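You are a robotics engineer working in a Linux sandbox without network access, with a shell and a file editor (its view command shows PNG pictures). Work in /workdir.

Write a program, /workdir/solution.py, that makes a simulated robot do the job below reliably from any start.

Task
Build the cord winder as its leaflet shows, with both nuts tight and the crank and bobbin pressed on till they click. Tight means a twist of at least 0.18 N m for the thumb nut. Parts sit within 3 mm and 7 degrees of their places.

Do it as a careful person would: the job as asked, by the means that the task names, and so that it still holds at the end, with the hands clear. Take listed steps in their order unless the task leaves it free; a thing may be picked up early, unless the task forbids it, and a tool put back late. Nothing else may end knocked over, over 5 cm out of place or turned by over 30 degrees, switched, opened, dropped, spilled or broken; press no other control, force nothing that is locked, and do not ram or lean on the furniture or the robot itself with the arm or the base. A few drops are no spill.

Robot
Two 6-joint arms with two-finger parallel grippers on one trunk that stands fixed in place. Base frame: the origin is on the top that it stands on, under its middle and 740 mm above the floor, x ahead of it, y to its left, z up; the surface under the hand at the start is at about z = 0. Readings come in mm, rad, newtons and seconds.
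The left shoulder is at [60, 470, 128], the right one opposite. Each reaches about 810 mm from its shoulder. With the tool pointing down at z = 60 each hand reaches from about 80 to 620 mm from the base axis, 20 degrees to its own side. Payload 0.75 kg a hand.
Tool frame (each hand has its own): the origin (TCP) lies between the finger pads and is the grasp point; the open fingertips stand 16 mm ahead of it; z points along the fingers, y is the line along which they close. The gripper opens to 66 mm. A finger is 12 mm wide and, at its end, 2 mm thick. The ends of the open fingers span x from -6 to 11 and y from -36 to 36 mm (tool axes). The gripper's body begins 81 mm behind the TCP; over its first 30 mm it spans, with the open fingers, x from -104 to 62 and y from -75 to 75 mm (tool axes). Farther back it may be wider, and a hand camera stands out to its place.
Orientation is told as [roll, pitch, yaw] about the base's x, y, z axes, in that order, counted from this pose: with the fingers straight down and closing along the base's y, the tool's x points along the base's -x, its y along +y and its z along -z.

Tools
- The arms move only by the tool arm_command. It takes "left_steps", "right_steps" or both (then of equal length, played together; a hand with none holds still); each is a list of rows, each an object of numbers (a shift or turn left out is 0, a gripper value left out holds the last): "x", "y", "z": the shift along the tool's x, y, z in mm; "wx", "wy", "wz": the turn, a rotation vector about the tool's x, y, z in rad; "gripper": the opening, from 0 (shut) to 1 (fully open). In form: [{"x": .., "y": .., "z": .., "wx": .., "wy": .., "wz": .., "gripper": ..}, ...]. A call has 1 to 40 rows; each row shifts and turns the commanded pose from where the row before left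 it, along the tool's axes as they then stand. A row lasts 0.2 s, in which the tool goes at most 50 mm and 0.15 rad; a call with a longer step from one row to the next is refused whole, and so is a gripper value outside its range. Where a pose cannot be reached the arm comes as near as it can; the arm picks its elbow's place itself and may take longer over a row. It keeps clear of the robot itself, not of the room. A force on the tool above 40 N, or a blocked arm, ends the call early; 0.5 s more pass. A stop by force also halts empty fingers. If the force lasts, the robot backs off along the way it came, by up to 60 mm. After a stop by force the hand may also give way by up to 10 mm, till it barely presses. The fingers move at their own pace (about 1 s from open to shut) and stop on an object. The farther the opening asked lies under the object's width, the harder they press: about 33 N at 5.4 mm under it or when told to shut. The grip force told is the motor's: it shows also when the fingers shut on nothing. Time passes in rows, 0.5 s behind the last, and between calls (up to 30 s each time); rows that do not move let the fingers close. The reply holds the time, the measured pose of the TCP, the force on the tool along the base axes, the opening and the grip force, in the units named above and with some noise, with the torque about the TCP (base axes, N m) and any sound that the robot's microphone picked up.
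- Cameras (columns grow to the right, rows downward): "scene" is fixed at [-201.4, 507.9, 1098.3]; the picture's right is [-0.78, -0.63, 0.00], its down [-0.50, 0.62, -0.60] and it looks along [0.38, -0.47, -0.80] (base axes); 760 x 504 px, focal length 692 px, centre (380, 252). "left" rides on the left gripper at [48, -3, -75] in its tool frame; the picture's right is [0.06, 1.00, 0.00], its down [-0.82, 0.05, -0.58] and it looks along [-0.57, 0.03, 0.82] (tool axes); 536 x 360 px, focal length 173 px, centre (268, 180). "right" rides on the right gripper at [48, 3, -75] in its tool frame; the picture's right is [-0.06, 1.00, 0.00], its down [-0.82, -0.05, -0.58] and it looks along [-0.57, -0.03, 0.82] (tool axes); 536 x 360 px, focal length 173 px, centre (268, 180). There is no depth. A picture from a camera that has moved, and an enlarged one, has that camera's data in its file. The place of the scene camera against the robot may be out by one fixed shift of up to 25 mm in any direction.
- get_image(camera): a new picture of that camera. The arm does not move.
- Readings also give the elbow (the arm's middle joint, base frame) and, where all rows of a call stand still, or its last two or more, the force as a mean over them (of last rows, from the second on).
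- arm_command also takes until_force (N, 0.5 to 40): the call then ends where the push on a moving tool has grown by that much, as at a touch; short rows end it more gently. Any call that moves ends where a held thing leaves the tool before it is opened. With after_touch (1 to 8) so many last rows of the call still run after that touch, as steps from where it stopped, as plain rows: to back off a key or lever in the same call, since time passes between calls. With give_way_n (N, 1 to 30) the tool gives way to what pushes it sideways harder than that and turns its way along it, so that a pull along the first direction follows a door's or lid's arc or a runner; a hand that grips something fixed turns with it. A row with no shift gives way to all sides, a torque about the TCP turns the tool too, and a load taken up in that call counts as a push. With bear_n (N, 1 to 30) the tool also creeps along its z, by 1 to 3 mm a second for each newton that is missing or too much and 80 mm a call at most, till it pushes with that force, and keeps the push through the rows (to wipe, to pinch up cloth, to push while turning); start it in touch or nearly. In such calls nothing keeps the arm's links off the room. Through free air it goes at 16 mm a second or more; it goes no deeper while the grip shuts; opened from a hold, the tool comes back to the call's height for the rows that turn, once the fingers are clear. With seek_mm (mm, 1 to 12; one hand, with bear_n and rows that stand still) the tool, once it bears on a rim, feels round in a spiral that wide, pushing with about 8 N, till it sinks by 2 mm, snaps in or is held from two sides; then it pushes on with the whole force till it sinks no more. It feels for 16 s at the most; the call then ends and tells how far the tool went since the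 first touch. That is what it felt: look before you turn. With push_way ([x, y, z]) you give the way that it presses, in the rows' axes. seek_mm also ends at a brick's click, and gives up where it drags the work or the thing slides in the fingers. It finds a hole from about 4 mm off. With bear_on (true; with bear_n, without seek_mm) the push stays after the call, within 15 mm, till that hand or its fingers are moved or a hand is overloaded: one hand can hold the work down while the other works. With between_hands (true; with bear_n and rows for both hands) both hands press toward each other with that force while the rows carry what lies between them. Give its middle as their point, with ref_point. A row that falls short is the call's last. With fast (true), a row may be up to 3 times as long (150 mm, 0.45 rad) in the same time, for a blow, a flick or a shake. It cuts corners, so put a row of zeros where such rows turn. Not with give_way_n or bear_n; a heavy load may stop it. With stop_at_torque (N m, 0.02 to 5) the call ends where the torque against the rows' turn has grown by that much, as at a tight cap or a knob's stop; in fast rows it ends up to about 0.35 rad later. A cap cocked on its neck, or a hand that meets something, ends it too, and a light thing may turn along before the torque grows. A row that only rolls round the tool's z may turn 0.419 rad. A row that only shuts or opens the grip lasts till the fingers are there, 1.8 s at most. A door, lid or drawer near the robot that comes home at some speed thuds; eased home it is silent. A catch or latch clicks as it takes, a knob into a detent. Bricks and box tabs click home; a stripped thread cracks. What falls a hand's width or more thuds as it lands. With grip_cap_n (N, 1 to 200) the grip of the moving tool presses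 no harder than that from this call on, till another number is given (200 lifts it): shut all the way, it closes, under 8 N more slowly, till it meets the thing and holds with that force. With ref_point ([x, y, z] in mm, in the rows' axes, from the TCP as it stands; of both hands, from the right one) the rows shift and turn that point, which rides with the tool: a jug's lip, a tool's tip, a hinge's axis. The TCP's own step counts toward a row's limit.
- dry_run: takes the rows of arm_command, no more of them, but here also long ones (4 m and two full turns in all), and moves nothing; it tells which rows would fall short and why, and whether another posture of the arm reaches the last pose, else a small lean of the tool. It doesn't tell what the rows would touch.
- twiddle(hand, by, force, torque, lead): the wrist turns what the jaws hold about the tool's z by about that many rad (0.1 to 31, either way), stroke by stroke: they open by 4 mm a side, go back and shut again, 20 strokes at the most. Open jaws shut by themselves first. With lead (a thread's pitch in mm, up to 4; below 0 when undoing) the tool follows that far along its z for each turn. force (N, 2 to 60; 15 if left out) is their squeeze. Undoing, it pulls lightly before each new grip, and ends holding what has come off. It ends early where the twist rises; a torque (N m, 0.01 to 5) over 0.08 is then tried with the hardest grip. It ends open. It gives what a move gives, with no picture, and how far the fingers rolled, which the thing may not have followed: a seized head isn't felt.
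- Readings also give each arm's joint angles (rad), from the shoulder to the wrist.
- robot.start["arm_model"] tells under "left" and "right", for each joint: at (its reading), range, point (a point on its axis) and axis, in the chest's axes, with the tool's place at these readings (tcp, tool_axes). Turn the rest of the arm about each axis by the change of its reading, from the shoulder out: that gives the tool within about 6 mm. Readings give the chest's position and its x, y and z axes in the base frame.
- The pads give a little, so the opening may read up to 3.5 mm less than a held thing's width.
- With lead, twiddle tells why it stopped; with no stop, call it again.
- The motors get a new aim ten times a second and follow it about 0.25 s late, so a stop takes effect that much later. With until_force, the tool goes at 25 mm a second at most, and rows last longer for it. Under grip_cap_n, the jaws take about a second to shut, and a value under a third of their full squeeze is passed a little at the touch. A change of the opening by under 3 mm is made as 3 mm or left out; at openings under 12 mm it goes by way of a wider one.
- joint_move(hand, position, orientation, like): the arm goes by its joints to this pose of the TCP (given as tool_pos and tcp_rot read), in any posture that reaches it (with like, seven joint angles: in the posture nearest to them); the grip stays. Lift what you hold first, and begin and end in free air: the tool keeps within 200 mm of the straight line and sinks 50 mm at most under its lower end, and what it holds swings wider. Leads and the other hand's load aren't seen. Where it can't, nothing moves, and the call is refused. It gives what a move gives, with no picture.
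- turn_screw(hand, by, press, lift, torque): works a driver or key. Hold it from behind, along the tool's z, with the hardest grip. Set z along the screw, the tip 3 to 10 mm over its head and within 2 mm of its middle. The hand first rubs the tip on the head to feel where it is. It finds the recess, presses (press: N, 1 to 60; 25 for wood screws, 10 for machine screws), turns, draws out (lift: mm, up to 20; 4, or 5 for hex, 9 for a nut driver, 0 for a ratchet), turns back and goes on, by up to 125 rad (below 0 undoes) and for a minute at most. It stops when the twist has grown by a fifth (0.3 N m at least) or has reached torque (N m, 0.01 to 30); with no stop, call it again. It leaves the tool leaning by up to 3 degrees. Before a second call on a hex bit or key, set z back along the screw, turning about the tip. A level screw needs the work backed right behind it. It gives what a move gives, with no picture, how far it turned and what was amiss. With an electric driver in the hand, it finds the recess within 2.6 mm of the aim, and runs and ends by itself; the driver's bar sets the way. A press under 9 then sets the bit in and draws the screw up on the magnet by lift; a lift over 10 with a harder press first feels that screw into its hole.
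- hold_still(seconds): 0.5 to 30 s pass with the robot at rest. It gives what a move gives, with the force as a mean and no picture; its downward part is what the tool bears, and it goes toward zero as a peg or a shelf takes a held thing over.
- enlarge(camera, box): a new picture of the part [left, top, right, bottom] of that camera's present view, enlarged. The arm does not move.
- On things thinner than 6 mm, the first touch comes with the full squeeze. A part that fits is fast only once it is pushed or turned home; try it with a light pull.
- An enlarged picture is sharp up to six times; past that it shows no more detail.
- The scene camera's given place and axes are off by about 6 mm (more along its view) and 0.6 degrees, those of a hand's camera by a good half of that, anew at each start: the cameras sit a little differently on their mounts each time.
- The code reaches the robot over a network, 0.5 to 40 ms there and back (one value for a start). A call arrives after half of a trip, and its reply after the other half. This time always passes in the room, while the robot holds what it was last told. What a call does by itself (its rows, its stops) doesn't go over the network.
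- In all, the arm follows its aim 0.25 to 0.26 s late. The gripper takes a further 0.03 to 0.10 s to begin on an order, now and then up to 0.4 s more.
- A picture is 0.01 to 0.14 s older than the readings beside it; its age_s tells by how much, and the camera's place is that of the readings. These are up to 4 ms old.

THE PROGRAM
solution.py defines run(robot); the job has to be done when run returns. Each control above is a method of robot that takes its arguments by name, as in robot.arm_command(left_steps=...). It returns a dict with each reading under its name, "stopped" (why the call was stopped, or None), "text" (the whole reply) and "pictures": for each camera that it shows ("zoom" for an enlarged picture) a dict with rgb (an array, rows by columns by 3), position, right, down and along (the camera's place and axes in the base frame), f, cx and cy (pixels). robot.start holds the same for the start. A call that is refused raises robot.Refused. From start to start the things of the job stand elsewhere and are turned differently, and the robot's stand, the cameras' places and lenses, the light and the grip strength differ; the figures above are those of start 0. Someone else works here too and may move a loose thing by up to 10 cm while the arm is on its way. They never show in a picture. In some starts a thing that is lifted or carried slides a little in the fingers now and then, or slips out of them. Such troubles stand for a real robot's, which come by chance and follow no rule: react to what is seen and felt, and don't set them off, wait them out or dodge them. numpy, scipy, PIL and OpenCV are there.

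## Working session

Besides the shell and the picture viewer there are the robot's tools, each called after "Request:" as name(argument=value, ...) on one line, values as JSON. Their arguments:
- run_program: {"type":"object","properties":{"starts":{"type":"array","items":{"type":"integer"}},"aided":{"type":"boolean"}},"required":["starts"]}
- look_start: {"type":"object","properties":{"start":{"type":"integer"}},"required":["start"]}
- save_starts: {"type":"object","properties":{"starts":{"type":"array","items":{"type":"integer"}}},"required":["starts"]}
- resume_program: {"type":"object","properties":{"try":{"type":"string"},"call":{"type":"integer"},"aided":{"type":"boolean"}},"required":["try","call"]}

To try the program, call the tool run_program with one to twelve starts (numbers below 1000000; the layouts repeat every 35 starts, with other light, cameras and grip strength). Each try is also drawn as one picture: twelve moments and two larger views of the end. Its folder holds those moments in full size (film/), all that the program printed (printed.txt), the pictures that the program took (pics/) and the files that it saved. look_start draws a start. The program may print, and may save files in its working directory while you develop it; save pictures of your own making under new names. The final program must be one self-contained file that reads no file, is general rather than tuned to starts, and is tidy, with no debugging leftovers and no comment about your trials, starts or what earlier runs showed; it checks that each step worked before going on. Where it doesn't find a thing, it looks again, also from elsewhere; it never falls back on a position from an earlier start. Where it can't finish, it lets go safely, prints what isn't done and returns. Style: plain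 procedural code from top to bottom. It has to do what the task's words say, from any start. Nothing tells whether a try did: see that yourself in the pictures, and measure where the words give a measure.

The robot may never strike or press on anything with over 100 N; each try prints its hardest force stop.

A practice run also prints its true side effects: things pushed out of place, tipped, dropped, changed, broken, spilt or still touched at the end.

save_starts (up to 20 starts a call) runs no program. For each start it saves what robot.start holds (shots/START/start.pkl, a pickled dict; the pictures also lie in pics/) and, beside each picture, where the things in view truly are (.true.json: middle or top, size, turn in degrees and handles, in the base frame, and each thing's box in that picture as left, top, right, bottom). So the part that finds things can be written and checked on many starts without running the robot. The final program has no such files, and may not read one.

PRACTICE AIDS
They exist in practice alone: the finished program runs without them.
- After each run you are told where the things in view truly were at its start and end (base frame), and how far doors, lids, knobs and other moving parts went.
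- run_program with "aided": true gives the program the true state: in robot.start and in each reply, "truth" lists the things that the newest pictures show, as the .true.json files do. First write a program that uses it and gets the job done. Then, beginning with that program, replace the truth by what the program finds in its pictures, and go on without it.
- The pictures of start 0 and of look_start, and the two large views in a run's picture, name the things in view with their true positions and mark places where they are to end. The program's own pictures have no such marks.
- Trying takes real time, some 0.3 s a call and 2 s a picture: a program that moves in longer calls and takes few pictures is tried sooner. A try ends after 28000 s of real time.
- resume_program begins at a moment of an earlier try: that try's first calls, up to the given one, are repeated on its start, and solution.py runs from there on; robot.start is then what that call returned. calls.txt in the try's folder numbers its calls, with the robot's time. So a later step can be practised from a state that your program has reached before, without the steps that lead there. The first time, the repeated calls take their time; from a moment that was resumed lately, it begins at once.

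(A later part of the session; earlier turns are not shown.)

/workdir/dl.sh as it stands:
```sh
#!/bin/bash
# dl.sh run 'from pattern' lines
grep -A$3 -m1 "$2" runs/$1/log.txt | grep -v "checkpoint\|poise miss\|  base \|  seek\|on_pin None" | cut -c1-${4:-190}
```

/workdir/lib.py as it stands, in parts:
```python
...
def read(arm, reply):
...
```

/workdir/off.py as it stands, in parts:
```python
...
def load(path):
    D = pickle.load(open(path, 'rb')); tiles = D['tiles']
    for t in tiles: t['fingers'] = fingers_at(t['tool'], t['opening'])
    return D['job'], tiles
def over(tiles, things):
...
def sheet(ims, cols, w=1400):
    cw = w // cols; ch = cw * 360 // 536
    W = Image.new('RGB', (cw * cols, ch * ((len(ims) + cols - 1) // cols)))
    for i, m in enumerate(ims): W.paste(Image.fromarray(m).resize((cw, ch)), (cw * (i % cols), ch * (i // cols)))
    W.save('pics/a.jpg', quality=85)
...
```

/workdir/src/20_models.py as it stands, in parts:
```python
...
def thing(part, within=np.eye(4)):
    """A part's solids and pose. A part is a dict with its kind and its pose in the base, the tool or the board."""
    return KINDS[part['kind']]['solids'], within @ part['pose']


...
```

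View /workdir/pics/a.jpg

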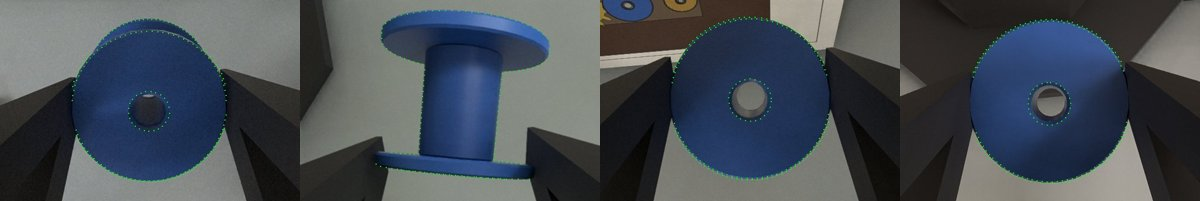

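```bash
cd /workdir && grep -A100 "DROP bobbin" runs/036_start2/log.txt | grep "entered\|lowered\|pressed\|on_pin \[\|!!\|>>\|truth\|dip left" | cut -c1-230 | head -32; echo; grep -A200 "DROP bobbin" runs/036_start19/log.txt | grep "entered\|lowered\|pressed\|on_pin \[\|!!\|>>\|truth" | cut -c1-230 | head -16; echo;  grep -A100 "DROP bobbin" runs/036_start4/log.txt | sed '/DONE/q' | grep "entered\|lowered\|pressed\|on_pin \[\|!!\|>>" | cut -c1-230
python3 - <<'E'
from PIL import Image
import glob
fs=['runs/036_start17/v2288_load.jpg','runs/036_start4/v2021_load.jpg','runs/036_start2/v1966_load.jpg']
f2=sorted(glob.glob('runs/036_start2/v*_load.jpg')); fs+=f2[-3:]
f2=sorted(glob.glob('runs/036_start19/v*_load.jpg')); fs+=f2[-2:]
W=Image.new('RGB',(1600,800))
for i,f in enumerate(fs): W.paste(Image.open(f).crop((168,90,368,290)).resize((400,400),Image.LANCZOS).point(lambda v:min(255,v*1.7)),(400*(i%4),400*(i//4)))
W.save('pics/a.jpg',quality=90)
E
```

```text
1878/2706 !! take dropped
1954/2814    truth ['[442.0, -329.0, 15.0] tilt 180'] seen tilt 0
1961/2827   dip left 0.6 calls 1 force [-1.1 -0.8 2.7] off [1.6 0.0
1978/2856   dip left 2.1 calls 3 force [-4.3 -0.7 11.0] off [-1.8 -2.7 
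1986/2874    truth ['[358.0, -440.0, 15.0] tilt 180'] seen tilt 1
1994/2887   dip left -0.5 calls 2 force [-1.1 1.0 2.2] off [1.3 0.6 
2024/2934   dip left 0.2 calls 3 force [-0.7 -3.3 2.3] off [0.3 -0.6
2026/2935   entered bobbin right off [0.3 -0.5] tilt 0.6
2029/2940   lowered to 0.4 calls 3 force [0.2 0.2 0.5]
2040/2953   dip left 1.3 calls 6 force [-0.8 -1.7 9.1] off [-3.0 -0.1
2048/2962   pressed False moved [0.0 -0.3 -0.1] [2.2 3.4 23.7]101.1 [-1.8 -3.1 23.3]101.1 [-4.3 -7.8 25.2]101.0 [0.8 1.9 36.5]101.0 [0.2 0.1 10.8]101.2
2062/2976   dip left 1.2 calls 5 force [-1.3 -0.8 8.1] off [-2.3 -0.5
2071/2986   pressed False moved [0.0 0.0 -0.0] [-3.0 -5.3 23.4]101.0 [-4.0 -7.6 25.8]101.0 [-1.1 -1.6 31.8]101.0 [-1.2 -1.7 33.8]101.0 [-2.3 -3.2 9.6]101.2
2087/3006   dip left 1.1 calls 4 force [-4.1 -9.0 5.5] off [-1.7 0.3
2095/3016   pressed False moved [-0.2 -0.7 0.1] [2.7 4.4 22.1]100.9 [1.5 2.5 24.9]101.0 [-1.9 -3.4 25.1]101.0 [2.4 4.8 33.9]101.0 [-1.8 -1.7 5.6]101.2
2102/3020 !! press_on the bobbin does not click
2124/3040  on_pin [0.2 -0.3 1.1 -0.1 -1.7 -0.4] sup 0.31 d [-0.0 0.7 2.1 -0.4 0.7 0.2]
2132/3053   dip left 0.6 calls 2 force [-2.4 -3.1 1.4] off [0.0 -0.2 
2133/3055   lowered to -0.3 calls 0 force [-4.0 -7.5 -0.0]
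2146/3074   dip left 1.2 calls 6 force [-0.9 -0.7 10.6] off [-0.5 0.3
2154/3083   pressed False moved [0.2 0.5 -0.0] [-1.0 -2.8 24.6]101.1 [-4.2 -8.7 24.3]101.1 [-2.5 -5.3 28.7]101.0 [2.4 3.6 36.0]101.0 [0.0 -0.3 12.4]101.2
2169/3097   dip left 1.3 calls 6 force [-3.6 -10.2 7.9] off [-0.1 0.3
2176/3105   pressed False moved [0.3 0.3 -0.0] [-2.9 -5.6 18.9]101.2 [-2.8 -5.6 23.0]101.1 [-4.2 -8.1 23.3]101.1 [1.2 1.7 34.0]101.1 [-4.5 -8.7 7.2]101.3
2193/3124   dip left 1.4 calls 6 force [-3.7 -8.1 7.3] off [0.1 0.1 
2201/3133   pressed False moved [-0.2 0.1 -0.1] [0.0 0.0 23.6]101.2 [-1.0 -2.9 25.3]101.2 [-3.8 -7.2 24.6]101.1 [-1.7 -3.7 32.1]101.1 [-3.7 -6.9 9.7]101.3
2208/3137 !! press_on the bobbin does not click
2231/3161  on_pin [0.2 -0.0 1.2 -0.1 -1.6 0.5] sup 0.35 d [-0.2 0.9 2.4 0.6 -1.2 1.6]
2238/3173   dip left 0.0 calls 1 force [-0.8 -2.5 0.4] off [-0.6 0.2
2239/3174   lowered to 0.1 calls 0 force [-1.4 -3.2 2.7]
2249/3187   dip left 1.2 calls 5 force [-3.1 -8.4 4.3] off [0.0 0.3 
2257/3196   pressed False moved [0.2 0.8 0.2] [-1.6 -3.9 21.6]101.0 [-1.9 -3.1 25.8]101.0 [0.4 0.2 31.0]100.9 [0.5 0.4 34.1]100.9 [-0.1 -1.7 9.1]101.4
2269/3208   dip left 1.3 calls 3 force [-3.7 -7.6 4.8] off [-1.0 0.4

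2261/3049 !! take dropped
2338/3169    truth ['[1.0, -277.0, 19.0] tilt 90'] seen tilt 91
2341/3174    truth ['[1.0, -277.0, 19.0] tilt 90'] seen tilt 90
2376/3238    truth ['[160.0, -151.0, 15.0] tilt 180'] seen tilt 1
2428/3303   entered bobbin right off [-0.8 -1.0] tilt 0.8
2431/3307   lowered to 0.6 calls 3 force [1.4 2.4 3.5]
2448/3328   pressed False moved [0.1 0.6 -0.1] [-1.6 -3.8 21.2]101.2 [0.7 1.2 27.2]101.1 [-1.7 -2.6 28.2]101.1 [0.4 1.5 34.4]101.0 [-2.7 -5.4 9.4]101.3
2470/3350   pressed False moved [0.1 -0.2 0.1] [-0.8 -1.2 23.5]101.1 [0.2 -0.4 28.3]101.1 [-0.1 -0.6 30.9]101.1 [1.7 2.5 35.3]101.0 [-4.1 -5.9 4.7]101.4
2494/3374   pressed False moved [0.3 0.5 -0.1] [-1.8 -3.4 25.2]100.9 [-2.7 -4.5 27.3]100.9 [-1.9 -4.0 31.2]100.9 [-2.3 -4.6 33.2]100.9 [0.1 0.1 12.7]101.1
2501/3378 !! press_on the bobbin does not click
2523/3407  on_pin [-0.6 0.1 1.6 -0.1 -1.5 0.5] sup 0.25 d [-0.5 -0.2 -2.3 -0.1 -0.2 -1.6]
2532/3419   lowered to 0.5 calls 0 force [-1.6 -3.0 2.1]
2550/3440   pressed False moved [0.0 -0.1 -0.0] [-0.5 -1.1 22.1]101.1 [-1.5 -3.5 24.2]101.1 [0.3 -0.0 28.4]101.1 [1.2 1.9 33.1]101.0 [-3.3 -5.9 7.6]101.3
2574/3464   pressed False moved [0.3 0.2 -0.0] [-2.7 -5.4 22.4]101.0 [-2.8 -3.9 27.5]101.0 [-1.6 -2.6 29.7]101.0 [-1.9 -3.8 33.0]101.0 [-3.0 -5.3 7.9]101.2
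2597/3487   pressed False moved [0.1 -0.0 -0.1] [1.1 1.7 25.0]101.1 [1.9 2.5 28.7]101.0 [0.8 0.6 30.2]101.0 [0.3 0.1 33.0]101.0 [-2.7 -4.7 9.1]101.2
2604/3492 !! press_on the bobbin does not click

1888/2812 !! take dropped
2072/3095   entered bobbin right off [0.7 -0.6] tilt 1.7
2075/3100   lowered to 1.9 calls 3 force [-0.5 -1.5 3.5]
2089/3119    >> arm_command heard: snap
2090/3120   pressed True moved [0.7 0.2 -1.0] [-3.8 -7.2 13.6]102.0 [-2.0 -5.2 16.4]101.9 [-1.4 -2.7 19.7]101.8 [-2.6 -4.7 20.6]101.1 [-2.7 -4.4 11.6]101.2
2099/3126  on_pin [-0.3 0.1 1.3 -0.2 -1.8 0.6] sup 0.63 d [0.1 0.3 1.3 -1.8 -0.1 0.6]
```

View /workdir/pics/a.jpg

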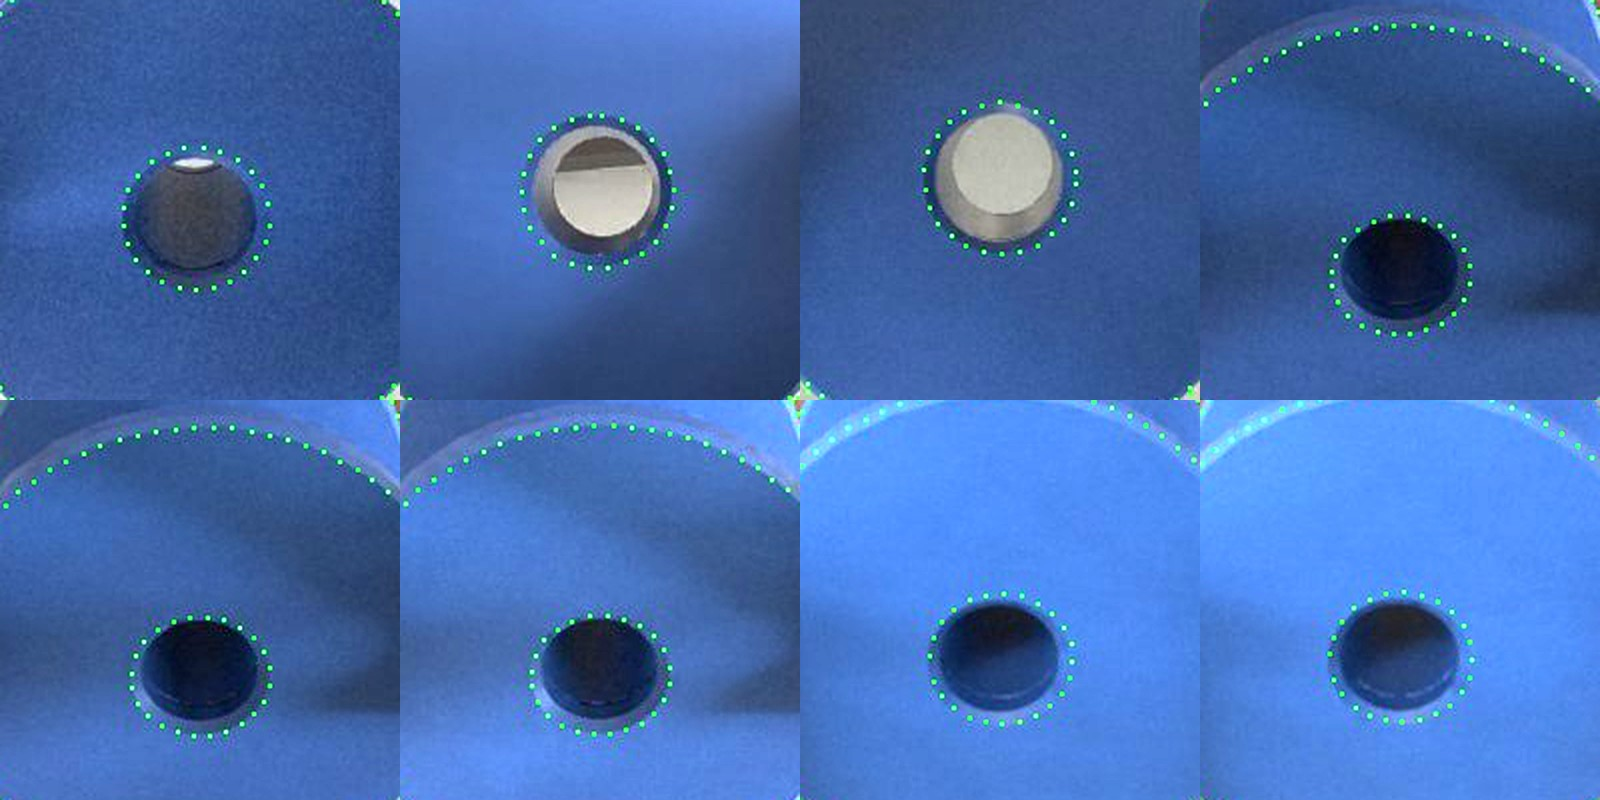

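```bash
cd /workdir && ./dl.sh 036_start3 "DROP small" 30 200 | grep -v "stock"; echo; for r in 17 18 19 2 4; do echo == $r; grep -A40 "DROP small" runs/036_start$r/log.txt | sed '/DONE/q' | grep "truth\|choose\|shut\|!!" | cut -c1-120; done; echo;  ./dl.sh 036_start4 "DROP spool" 32 200
```

```text
733/1148 DROP small from [159.0 -31.1 105.8] tilt 7
733/1148 !! take dropped
792/1204 choose small gear [98.3 11.1 9.5] score 1.38 right lean -0 relay 0s
796/1241  find ('[-0.4 -0.8 0.2]', 'sup 0.64 score 1.60')
796/1241    truth ['[100.0, 12.0, 11.0] tilt 106'] seen tilt 107
804/1255   dip left 0.4 calls 2 force [1.4 -2.9 2.3] off [-1.2 0.9
805/1256   shut to 16.5 force 30.8
805/1256 !! grip the fingers have missed the small
871/1322 choose small gear [96.5 6.7 9.6] score 1.51 right lean 34 relay 2s
875/1354  find ('[0.1 1.0 0.5]', 'sup 0.68 score 1.64')
875/1354    truth ['[98.0, 10.0, 11.0] tilt 106'] seen tilt 106
884/1368   dip left 0.0 calls 4 force [-0.4 -0.5 2.8] off [-1.5 0.3
885/1368   shut to 23.0 force 30.9
885/1368 !! grip the fingers have missed the small

== 17
783/1174 !! take dropped
854/1244 choose small gear [189.9 99.7 10.3] score 1.41 left lean 50 relay 4s
857/1280    truth ['[197.0, 99.0, 11.0] tilt 106'] seen tilt 106
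864/1291   shut to 10.4 force 32.7
886/1327 choose small gear [160.7 -31.4 27.5] score 1.50 right lean -0 direct 1s
891/1346    truth ['[168.0, -38.0, 28.0] tilt 0'] seen tilt 0
901/1362   shut to 16.7 force 32.3
== 18
720/1160 !! take dropped
786/1226 choose small gear [404.1 148.2 26.6] score 1.54 left lean -0 relay 0s
789/1252    truth ['[400.0, 145.0, 28.0] tilt 0'] seen tilt 0
798/1265   shut to 16.4 force 32.6
819/1296 choose small gear [196.5 22.7 27.5] score 1.50 right lean -0 direct 1s
823/1311    truth ['[194.0, 21.0, 28.0] tilt 0'] seen tilt 0
831/1323   shut to 16.4 force 32.7
== 19
742/1103 !! take dropped
814/1176 choose small gear [239.9 114.8 25.8] score 1.44 left lean 20 direct 1s
818/1210    truth ['[243.0, 115.0, 28.0] tilt 0'] seen tilt 0
827/1225   shut to 16.6 force 33.2
== 2
647/979 !! take dropped
707/1054 choose small gear [412.0 226.2 10.2] score 1.54 left lean 50 relay 5s
710/1087    truth ['[406.0, 227.0, 11.0] tilt 106'] seen tilt 106
718/1099   shut to 10.5 force 30.5
722/1104 !! sight_load the small does not sit in the fingers as it should
728/1117 !! sight_load the small does not sit in the fingers as it should
810/1219 choose small gear [179.8 57.5 25.6] score 1.39 right lean -0 direct 1s
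814/1259    truth ['[177.0, 58.0, 28.0] tilt 0'] seen tilt 0
821/1271   shut to 16.8 force 31.0
== 4
710/1074 !! take dropped
776/1142 choose small gear [340.0 113.4 26.2] score 1.52 left lean 20 direct 1s
779/1171    truth ['[338.0, 112.0, 28.0] tilt 0'] seen tilt 0
788/1186   shut to 16.8 force 32.1

2558/3857 DROP spool from [472.4 -321.5 162.4] tilt 27
2558/3857 !! take dropped
2630/3938 stock 9s spool[504.8 -307.0]1.64*
2630/3938 choose cord spool [504.8 -307.0 22.1] score 1.64 right lean -0 relay 0s
2634/3962  find ('[-0.4 -0.0 -1.1]', 'sup 0.74 score 1.69')
2634/3962    truth ['[499.0, -310.0, 21.0] tilt 90'] seen tilt 90
2642/3974   dip left -1.4 calls 3 force [-8.4 -2.8 0.1] off [-0.3 -0.0
2643/3975   shut to 35.2 force 32.0
2647/3980   load sup 0.82 d [-0.0 0.0 -0.0 -0.1 -0.0 0.0] held [-27.7 -0.0 8.6] open 35.2
2650/3987   load sup 0.82 d [-0.0 -0.0 0.0 -0.0 0.0 -0.0] held [-27.7 -0.1 8.6] open 35.2
2661/4003   dip left 1.8 calls 3 force [-2.6 -0.4 6.5] off [0.0 1.4
2665/4010  set down [366.5 -466.3 21.3]
2665/4010 choose cord spool [379.1 -444.7 21.4] score 1.50 right lean 50 relay 3s
2668/4019  find None
2668/4019    truth ['[372.0, -446.0, 21.0] tilt 90'] seen tilt 90
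2712/4072 stock 8s spool[378.0 -444.4]1.64*
2712/4072 choose cord spool [378.0 -444.4 21.7] score 1.64 right lean 26 relay 10s
2716/4093  find None
2716/4093    truth ['[372.0, -446.0, 21.0] tilt 90'] seen tilt 90
2716/4093 choose cord spool [378.3 -444.5 21.8] score 1.68 right lean 50 relay 3s
2720/4109  find None
2720/4109    truth ['[372.0, -446.0, 21.0] tilt 90'] seen tilt 90
2769/4158 stock 11s spool[378.4 -444.5]1.65*
2769/4158 choose cord spool [378.4 -444.5 22.3] score 1.65 right lean 50 relay 14s
2773/4186  find None
2773/4186    truth ['[372.0, -446.0, 21.0] tilt 90'] seen tilt 90
2817/4233 stock 9s spool[378.0 -444.7]1.67*
```

```bash
cd /workdir && ls runs/036_start4/find_* | tr '\n' ' '; ls runs/036_start17/find_* runs/036_start18/find_* | tr '\n' ' '; cat > t36.py <<'E'
from off import *
ims=[]
for f,k in ('036_start3/err_805_1','small'),('036_start3/err_885_1','small'),('036_start2/err_722_1','small'),('036_start2/err_728_1','small'),('036_start4/err_2558_1','spool'):
    job,t=load('runs/%s.pkl'%f)
    things=[thing(p) for p in job['loose'] if p['kind']==k]+[thing(a['load'],t[0]['tool']) for a in job['arms'].values() if a['load']]
    ims+=over(t[:1],things)
import glob
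for f in sorted(glob.glob('runs/036_start4/find_*'))[-4:]:
    job,t=load(f); ims+=over(t[:1],[thing(p) for p in job['loose']]); print(f)
sheet(ims,3,1500)
E
python3 t36.py
```

```text
runs/036_start4/find_1002_0.pkl runs/036_start4/find_1002_1.pkl runs/036_start4/find_1006_0.pkl runs/036_start4/find_1006_1.pkl runs/036_start4/find_1010_0.pkl runs/036_start4/find_1010_1.pkl runs/036_start4/find_1014_0.pkl runs/036_start4/find_1014_1.pkl runs/036_start4/find_1018_0.pkl runs/036_start4/find_1018_1.pkl runs/036_start4/find_998_0.pkl runs/036_start4/find_998_1.pkl runs/036_start17/find_1109_0.pkl runs/036_start17/find_1109_1.pkl runs/036_start17/find_1113_0.pkl runs/036_start17/find_1113_1.pkl runs/036_start17/find_1117_0.pkl runs/036_start17/find_1117_1.pkl runs/036_start17/find_1121_0.pkl runs/036_start17/find_1121_1.pkl runs/036_start17/find_401_0.pkl runs/036_start17/find_401_1.pkl runs/036_start17/find_723_0.pkl runs/036_start17/find_723_1.pkl runs/036_start18/find_485_0.pkl runs/036_start18/find_485_1.pkl runs/036_start18/find_489_0.pkl runs/036_start18/find_489_1.pkl runs/036_start18/find_493_0.pkl runs/036_start18/find_493_1.pkl runs/036_start18/find_497_0.pkl runs/036_start18/find_497_1.pkl runs/036_start18/find_501_0.pkl runs/036_start18/find_501_1.pkl runs/036_start18/find_505_0.pkl runs/036_start18/find_505_1.pkl runs/036_start4/find_1018_0.pkl
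runs/036_start4/find_1018_1.pkl
runs/036_start4/find_998_0.pkl
runs/036_start4/find_998_1.pkl
```

View /workdir/pics/a.jpg

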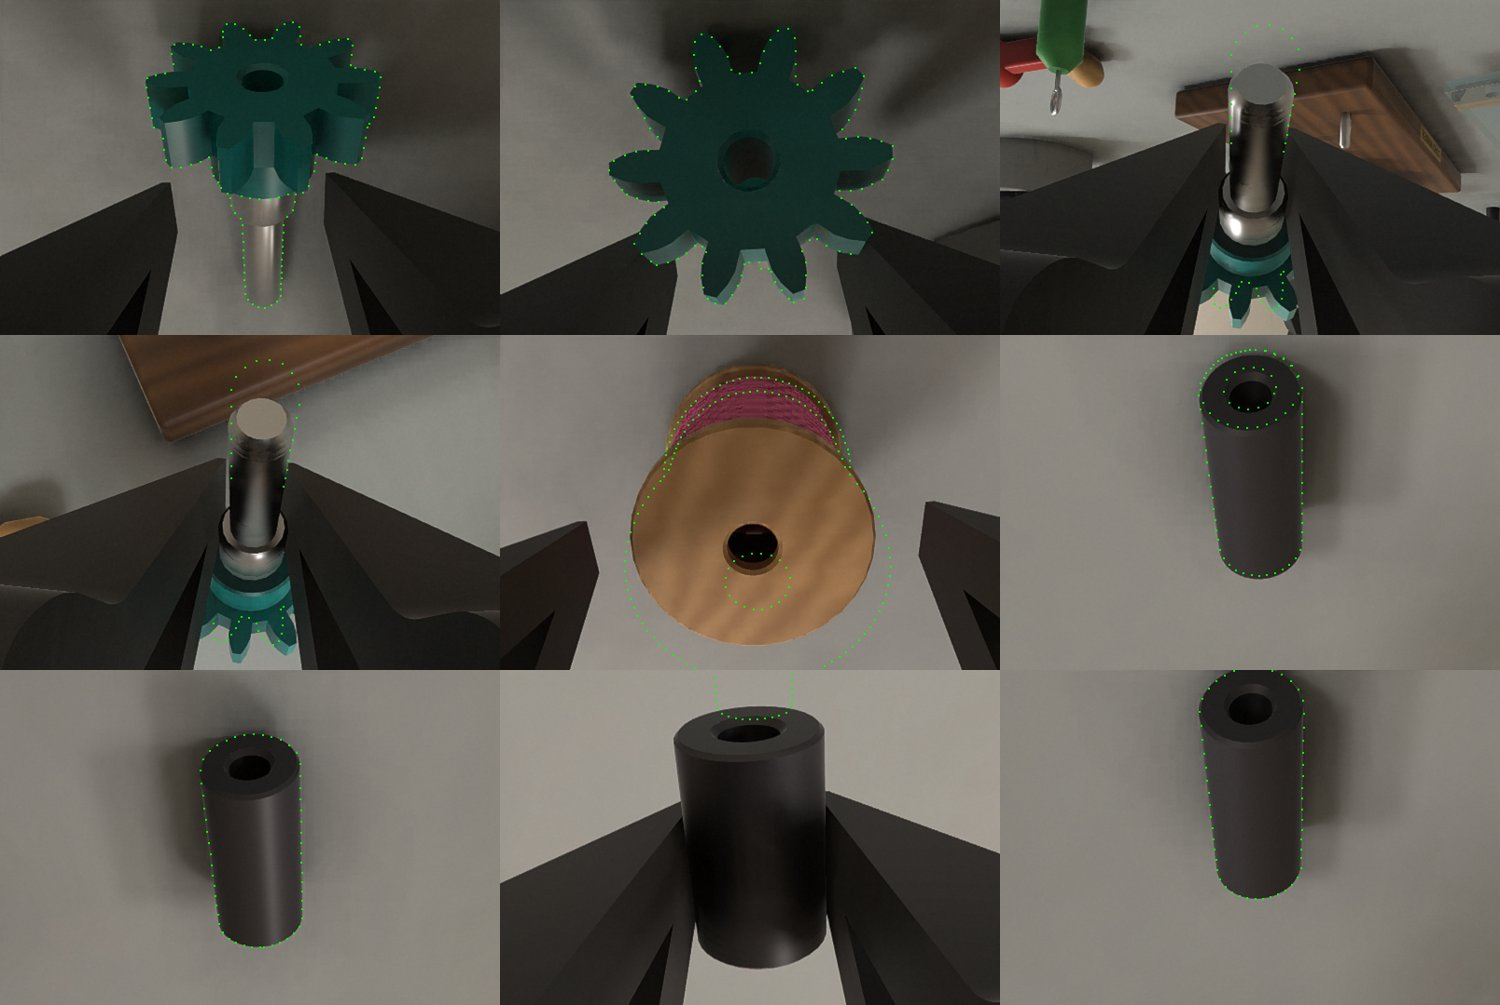

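```bash
cd /workdir && python3 - <<'E'
import re,glob
for f in sorted(glob.glob('runs/036_*/log.txt')):
    L=open(f).read().split('\n'); out=[]
    for i,l in enumerate(L):
        if ' DROP ' in l:
            k=l.split()[2]; p=[float(x) for x in re.search(r'\[(.*?)\]',l).group(1).split()]
            t=next((x for x in L[i:] if 'truth' in x),'')
            m=re.search(r"\[([-\d.]+), ([-\d.]+), ([-\d.]+)\] tilt (\d+)",t)
            out.append('%s:%s'%(k[:3], '%s/%.0fmm'%(m.group(4),((float(m.group(1))-p[0])**2+(float(m.group(2))-p[1])**2)**.5) if m else '?'))
    print(f[9:17],' '.join(out))
E
./dl.sh 036_start18 "choose medium" 14 170; grep -B12 -A3 "force on the tool passed" runs/036_start17/log.txt | cut -c1-60,150-300 | head -16;  cat > t36.py <<'E'
from off import *
ims=[]
for f,k in ('036_start18/find_485_0','medium'),('036_start18/find_485_1','medium'),('036_start18/find_489_1','medium'),('036_start17/find_401_0','large'),('036_start17/find_401_1','large'),('036_start17/find_723_1','medium'):
    job,t=load('runs/%s.pkl'%f)
    things=[thing(p) for p in job['loose'] if p['kind']==k]
    ims+=over(t[:1],things)
sheet(ims,3,1500)
E
python3 t36.py
```

```text
start17/ bus:0/12mm lar:0/3mm med:0/10mm sma:106/96mm pil:0/182mm cov:0/9mm nut:0/264mm bob:0/34mm cra:89/65mm gui:0/6mm spo:90/65mm
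start18/ bus:0/88mm lar:0/5mm med:0/9mm sma:0/7mm pil:0/428mm
start19/ bus:180/13mm lar:0/3mm med:0/2mm sma:0/91mm pil:? cov:0/4mm nut:0/65mm bob:90/91mm
start2/l bus:0/4mm lar:0/10mm med:0/16mm sma:106/89mm pil:0/285mm cov:0/3mm nut:0/8mm bob:180/76mm
start3/l bus:0/36mm lar:0/36mm med:0/3mm sma:106/73mm
start4/l bus:0/81mm lar:0/11mm med:180/33mm sma:0/65mm pil:0/105mm cov:0/5mm nut:0/248mm bob:0/42mm cra:89/8mm gui:0/36mm spo:90/29mm
481/677 choose medium gear [86.2 -9.8 7.3] score 1.47 right lean 20 direct 1s
485/690  find None
485/690    truth ['[84.0, -7.0, 9.0] tilt 0'] seen tilt 0
485/690 choose medium gear [86.7 -8.1 -0.1] score 1.72 left lean 50 relay 6s
489/712  find None
489/712    truth ['[84.0, -7.0, 9.0] tilt 0'] seen tilt 179
489/712 choose medium gear [86.9 -6.6 7.8] score 1.31 right lean 20 direct 1s
493/731  find None
493/731    truth ['[84.0, -7.0, 9.0] tilt 0'] seen tilt 0
493/731 choose medium gear [86.5 -7.9 -0.2] score 1.72 left lean 50 relay 5s
497/753  find None
497/753    truth ['[84.0, -7.0, 9.0] tilt 0'] seen tilt 179
497/753 choose medium gear [86.9 -6.6 7.8] score 1.31 right lean 20 direct 1s
501/771  find None
501/771    truth ['[84.0, -7.0, 9.0] tilt 0'] seen tilt 0
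2381/3608   shut to 15.4 force 32.0
2384/3614 DROP crank from [374.8 146.9 107.4] tilt 13
2384/3614 !! take dropped
2384/3614 checkpoint 2384
2399/3634   seek [275.1 -73.5 -95.6]
2405/3639   base True 0.85/0.46 d [-1.0 -0.3 0.0]
2407/3640  on_pin None sup 0.24 d [-0.1 -0.5 -0.4 0.3 -1.8 1
2456/3689 stock 21s crank[431.2 167.4]1.62* spool[387.9 -308
2456/3689 choose crank [431.2 167.4 8.0] score 1.62 left lea
2459/3722  find ('[-1.4 0.7 1.7]', 'sup 0.80 score 1.73')
2459/3722    truth ['[437.0, 167.0, 10.0] tilt 89'] seen til
2471/3750   poise miss 3.73 calls 8
2472/3752    >> arm_command stopped in row 2 (left hand): thcommanded pose is now the measured one | left [462.1, 153.5, 32.1] [0.222, -0.751, -2.711] open 31.6
2472/3752 !! drive the left arm was stopped in row 2 (left hp); the commanded pose is now the measured one
2472/3752 checkpoint 2472
2488/3777   seek [275.7 -71.8 -95.6]
```

View /workdir/pics/a.jpg

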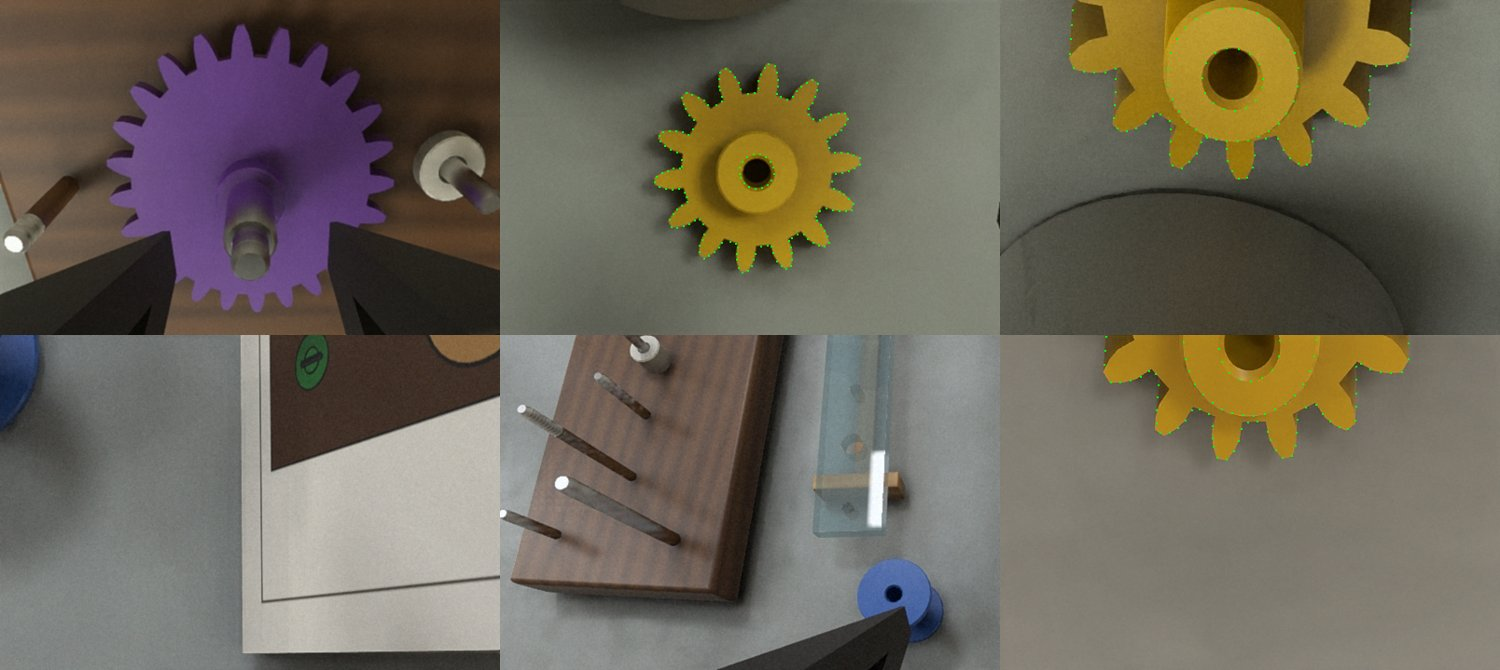

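```bash
cd /workdir && wc -l src/*.py && cat src/10_geometry.py src/20_models.py
```

```text
  112 src/10_geometry.py
  117 src/20_models.py
  289 src/30_arms.py
  283 src/40_pictures.py
  110 src/45_travel.py
  138 src/50_calibration.py
  207 src/55_finding.py
  160 src/60_planning.py
  153 src/70_handling.py
  248 src/80_building.py
   90 src/90_main.py
 1907 total
"""Builds the cord winder of the leaflet with two arms and their hand cameras.

Everything is found by fitting outlines of simple solid models to pictures.
Lengths are in mm, angles in rad, and a pose is a 4 x 4 matrix.
"""
from contextlib import suppress

import cv2
import numpy as np
from scipy.optimize import least_squares
from scipy.spatial import ConvexHull, cKDTree
from scipy.spatial.transform import Rotation

inv, norm, PI = np.linalg.inv, np.linalg.norm, np.pi


# ---------------------------------------------------------------- geometry

def turn(vector):
    return cv2.Rodrigues(np.array(vector, float))[0]


def placed(rotation, position):
    result = np.eye(4)
    result[:3, :3], result[:3, 3] = rotation, position
    return result


def pose(x=0.0, y=0.0, z=0.0, rx=0.0, ry=0.0, rz=0.0):
    """A shift and a rotation vector as a pose."""
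    return placed(turn([rx, ry, rz]), (x, y, z))


def numbers(frame):
    """The shift and the rotation vector of a pose."""
    return np.r_[frame[:3, 3], Rotation.from_matrix(frame[:3, :3]).as_rotvec()]


def moved(frame, points):
    return np.asarray(points, float) @ frame[:3, :3].T + frame[:3, 3]


def gap(a, b):
    """The shift and turn from pose a to pose b, along the base axes."""
    return numbers(placed(b[:3, :3] @ a[:3, :3].T, b[:3, 3] - a[:3, 3]))


def wrapped(angle, period=2 * PI):
    return (angle + period / 2) % period - period / 2


def heading(frame):
    return np.arctan2(frame[1, 0], frame[0, 0])


def tilt(frame):
    return np.arccos(np.clip(frame[2, 2], -1, 1))


def flat(frame):
    """Whether a pose is upright or upside down."""
    return abs(frame[2, 2]) > 0.995


def raised(frame, height):
    return pose(z=height) @ frame


def level(frame):
    """The pose under this one that lies flat on the table."""
    return pose(frame[0, 3], frame[1, 3], rz=heading(frame))


def solid(points, paint):
    """The convex hull of some points, with its colour."""
    points = np.array(points, float)
    hull = ConvexHull(points)
    middle = points.mean(0)
    return dict(points=points, planes=np.unique(hull.equations.round(4), axis=0), paint=paint,
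                middle=middle, size=norm(points - middle, axis=1).max())


def lathe(profile, paint, x=0.0, y=0.0, sides=40):
    """A round solid from (radius, height) pairs."""
    angles = np.arange(sides) * 2 * PI / sides
    return solid([(x + r * np.cos(a), y + r * np.sin(a), z) for r, z in profile for a in angles], paint)


def drum(radius, low, high, paint, bevel=0.0, x=0.0, y=0.0):
    return lathe([(radius - bevel, low), (radius, low + bevel), (radius, high - bevel), (radius - bevel, high)],
                 paint, x, y)


def block(xs, ys, zs, paint, rounding=0.0):
    quarter = np.linspace(0, PI / 2, 4 if rounding else 1)
    corner = np.array([(np.cos(a) * np.cos(b), np.sin(a) * np.cos(b), np.sin(b)) for a in quarter for b in quarter])
    return solid(np.vstack([(xs[i], ys[j], zs[k]) + rounding * (corner - 1) * (2 * np.array([i, j, k]) - 1)
                            for i, j, k in np.ndindex(2, 2, 2)]), paint)


def corners(solids):
    return np.vstack([piece['points'] for piece in solids])


def clearance(points, obstacles):
    """About how far each point lies outside all the (solids, pose) obstacles."""
    least = np.full(len(points), np.inf)
    for solids, frame in obstacles:
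        local = moved(inv(frame), points)
        for piece in solids:
            least = np.minimum(least, (local @ piece['planes'][:, :3].T + piece['planes'][:, 3]).max(1))
    return least


# ---------------------------------------------------------------- models

DOWN = pose(ry=PI)
FINGER_TIP = 16.0


def finger(side):
    wedge = [(x, side * y, z) for xs, ys, z in (((-1.3, 8.7), (0, 1.57), FINGER_TIP), ((-19.2, 18.8), (4.65, 24.2), -35))
             for x in xs for y in ys]
    root = [(x, side * y, z) for x, z in ((-19.5, -35), (19, -35), (26, -41), (29, -50), (27, -57), (20, -81),
                                          (-25, -81), (-27, -55)) for y in (4.7, 26)]
    return [solid(wedge, 'finger'), solid(root, 'finger'), block((-25, 29), sorted((side * 20, side * 62)), (-81, -46), 'finger')]


FINGERS = {side: finger(side) for side in (1, -1)}

BOARD_TOP = 20.0
# Each pin: x, y, radius and the height of its tip, in the frame of the board.
PINS = dict(stud_a=(-118, 0, 2.95, 63), stud_b=(72, 0, 2.95, 63), large=(-63, 0, 2.93, 43), medium=(-5.4, 0, 2.93, 55),
            small=(31.2, 0, 2.93, 43), spool=(110, 34, 4.03, 66), guide=(110, -38, 2.98, 40))
SHAFTS = dict(large_shaft=(-63, 0, 4, 81), small_shaft=(31.2, 0, 4, 83))
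SLAB = [block((-139.8, 139.8), (-61.86, 61.86), (2.2, BOARD_TOP), 'wood', 2.7)]
PALM = [block((-104, 64), (-75, 75), (-150, -81), 'finger'), block((25, 72), (-25, 25), (-110, -62), 'finger'),
        block((-55, 55), (-50, 50), (-240, -150), 'finger')]


def pin(x, y, radius, tip):
    return lathe([(radius, BOARD_TOP), (radius, tip - 2.7), (radius - 0.75, tip)], 'steel', x, y, 20)


def rims(height, *radii, x=0.0, y=0.0):
    """Level circles that show as edges but hide nothing."""
    return [drum(radius, height - 0.02, height, 'glass', x=x, y=y) for radius in radii]


BOARD = SLAB + [pin(*measures) for measures in PINS.values()]
COVER_HOLES = [rim for x, radius in ((-95, 3.5), (-40, 6.5), (17.6, 3.5), (54.2, 6.5), (95, 3.5))
               for height in (0, 6) for rim in rims(height, radius, x=x)]


def gear(teeth, flank, paint):
    """A toothed wheel with its hub; flank holds (radius, half width) pairs of a tooth, from its root out."""
    tooth = np.array([(r, side * w, z) for r, w in flank for side in (1, -1) for z in (0, 8)])
    return ([solid(moved(pose(rz=2 * PI * k / teeth), tooth), paint) for k in range(teeth)]
            + [drum(flank[0][0] + 1, 0, 8, paint), drum(9, 7, 17, paint, 0.5)])


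def shaft(shoulder, tip):
    return [lathe([(6, 16), (6, shoulder - 0.5), (5.5, shoulder)], 'steel', sides=24),
            lathe([(4, shoulder - 1), (4, tip - 1.7), (3.1, tip)], 'steel', sides=24)]


EYE = [solid([((5 + np.cos(b)) * np.cos(a), np.sin(b), 49.1 + (5 + np.cos(b)) * np.sin(a))
              for a in np.linspace(k, k + 1, 3) * PI / 6 for b in np.arange(8) * PI / 4], 'steel') for k in range(12)]

# Each kind of part, standing on its own origin with its bore along z:
#   paints: the colours that it is found by;  period: the turn about z after which it looks the same, 0 if round;
#   width, hold, bite: where the fingers close on it, and how far their tips reach past that height;
#   rolls: the turns about x at which it can also lie;  lying: the width, and x and z of the point to take it by then;
#   teeter: a tilt from which it surely drops back on its foot.
KINDS = dict(
    bush=dict(solids=[drum(9.03, 0, 8, 'flank', 0.5), drum(8.52, 7.9, 8, 'white'), drum(3.97, 8, 8.02, 'hole')],
              paints=['white'], period=0, width=18, hold=4.8, bite=3.5, teeter=0.4, rolls=[90], lying=(18, 0, 4)),
    pillar=dict(solids=[drum(8, 0, 26, 'black', 0.45)] + rims(26, 4.03, 7.55),
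                paints=['black'], period=0, width=16, hold=19, bite=7, teeter=0.17, rolls=[90], lying=(16, 0, 17)),
    large=dict(solids=gear(24, [(31.5, 2.87), (34.5, 2.34), (36.5, 1.85), (38.72, 0.78)], 'purple') + shaft(41.2, 53),
               paints=['purple'], period=2 * PI / 24, width=18, hold=13.5, bite=3.8, teeter=0.7, rolls=[128], lying=(12, 0, 28)),
    medium=dict(solids=gear(14, [(16.4, 2.13), (19.9, 2.21), (21.7, 1.79), (23.7, 0.8)], 'yellow') + rims(17, 3.97, 8.5) + rims(0.02, 3.97),
                paints=['yellow'], period=2 * PI / 14, width=18, hold=13.5, bite=3.8, teeter=0.8, rolls=[180, 90, 148], lying=(46, 0, 4)),
    small=dict(solids=gear(10, [(10.4, 2.02), (14.06, 2.12), (15.8, 1.62), (17.7, 0.8)], 'teal') + shaft(26, 55),
               paints=['teal'], period=2 * PI / 10, width=18, hold=13.5, bite=3.8, teeter=0.25, rolls=[106], lying=(12, 0, 22)),
    cover=dict(solids=[block((-109, 109), (-20, 20), (0, 6), 'glass')] + COVER_HOLES,
               paints=[], period=2 * PI, width=40, hold=3, bite=7, teeter=0, rolls=[], lying=None),
    nut=dict(solids=[drum(12.85, 3.6, 13, 'brass', 0.6), drum(8, 0, 4.5, 'brass')] + rims(13, 4.03) + rims(0.02, 4.03, 7.6),
             paints=['brass'], period=0, width=26, hold=8.5, bite=4.5, teeter=0.3, rolls=[180, 90], lying=(26, 0, 8.5)),
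    bobbin=dict(solids=[drum(19, 0, 3, 'blue', 0.5), drum(19, 27, 30, 'blue', 0.5), drum(9, 1, 29, 'blue')] + rims(30, 4.92, 18.5),
                paints=['blue'], period=0, width=38, hold=28.5, bite=8, teeter=0.35, rolls=[90], lying=(38, 0, 28.5)),
    crank=dict(solids=[drum(11, 0, 13.6, 'red', 0.5), block((5, 47), (-6.85, 6.85), (0, 8.2), 'red', 1.2),
                       lathe([(2.7, 7.3), (8.05, 19.1), (8.5, 30.4), (6.2, 35.8)], 'pale', 38.1)],
               paints=['red', 'pale'], period=2 * PI, width=22, hold=7, bite=5, teeter=0.3, rolls=[90, -90], lying=(16.5, 38.1, 25)),
    guide=dict(solids=[lathe([(8.4, 0), (9, 0.6), (9, 30.1), (4, 36)], 'green'), drum(1, 35, 44, 'steel')] + EYE,
               paints=['green'], period=PI, width=18, hold=22, bite=7, teeter=0.12, rolls=[90], lying=(18, 0, 22)),
    spool=dict(solids=[drum(21, 0, 3.9, 'pale', 0.4), drum(21, 46.1, 50, 'pale', 0.4), drum(19, 3.9, 46.1, 'pink')] + rims(50, 5.15),
               paints=['pale', 'pink'], period=0, width=42, hold=48, bite=9, teeter=0.3, rolls=[90], lying=(38, 0, 30)))


def build_step(name, kind, onto, height, yaw=None):
    """A part's seat in the frame of the board, its pin, and the heights between which its bores meet their pins."""
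    step = dict(name=name, kind=kind, keyed=yaw is not None)
    if kind == 'cover':
        return dict(step, seat=pose(-23, 0, height), pin=None, entry=69.2, last=63, bores=[(-95, 0, 0), (95, 0, 0)])
    x, y, _, tip = measures = {**PINS, **SHAFTS}[onto]
    return dict(step, seat=pose(x, y, height, rz=yaw or 0), pin=measures, entry=tip, last=tip, bores=[(0, 0, 0)])


STEPS = [build_step(*row) for row in (
    ('bush for the large gear', 'bush', 'large', 20), ('bush for the medium gear', 'bush', 'medium', 20),
    ('bush for the small gear', 'bush', 'small', 20),
    ('large gear', 'large', 'large', 28), ('medium gear', 'medium', 'medium', 28), ('small gear', 'small', 'small', 28),
    ('first pillar', 'pillar', 'stud_a', 20), ('second pillar', 'pillar', 'stud_b', 20),
    ('cover', 'cover', None, 46, 0),
    ('first thumb nut', 'nut', 'stud_a', 52), ('second thumb nut', 'nut', 'stud_b', 52),
    ('bobbin', 'bobbin', 'small_shaft', 55), ('crank', 'crank', 'large_shaft', 69.6, 0),
    ('cord guide', 'guide', 'guide', 20, PI / 2), ('cord spool', 'spool', 'spool', 20))]


def thing(part, within=np.eye(4)):
    """A part's solids and pose. A part is a dict with its kind and its pose in the base, the tool or the board."""
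    return KINDS[part['kind']]['solids'], within @ part['pose']


def middle(part):
    """The middle of a part's box, in the base frame."""
    points = corners(KINDS[part['kind']]['solids'])
    return moved(part['pose'], (points.min(0) + points.max(0)) / 2)
```

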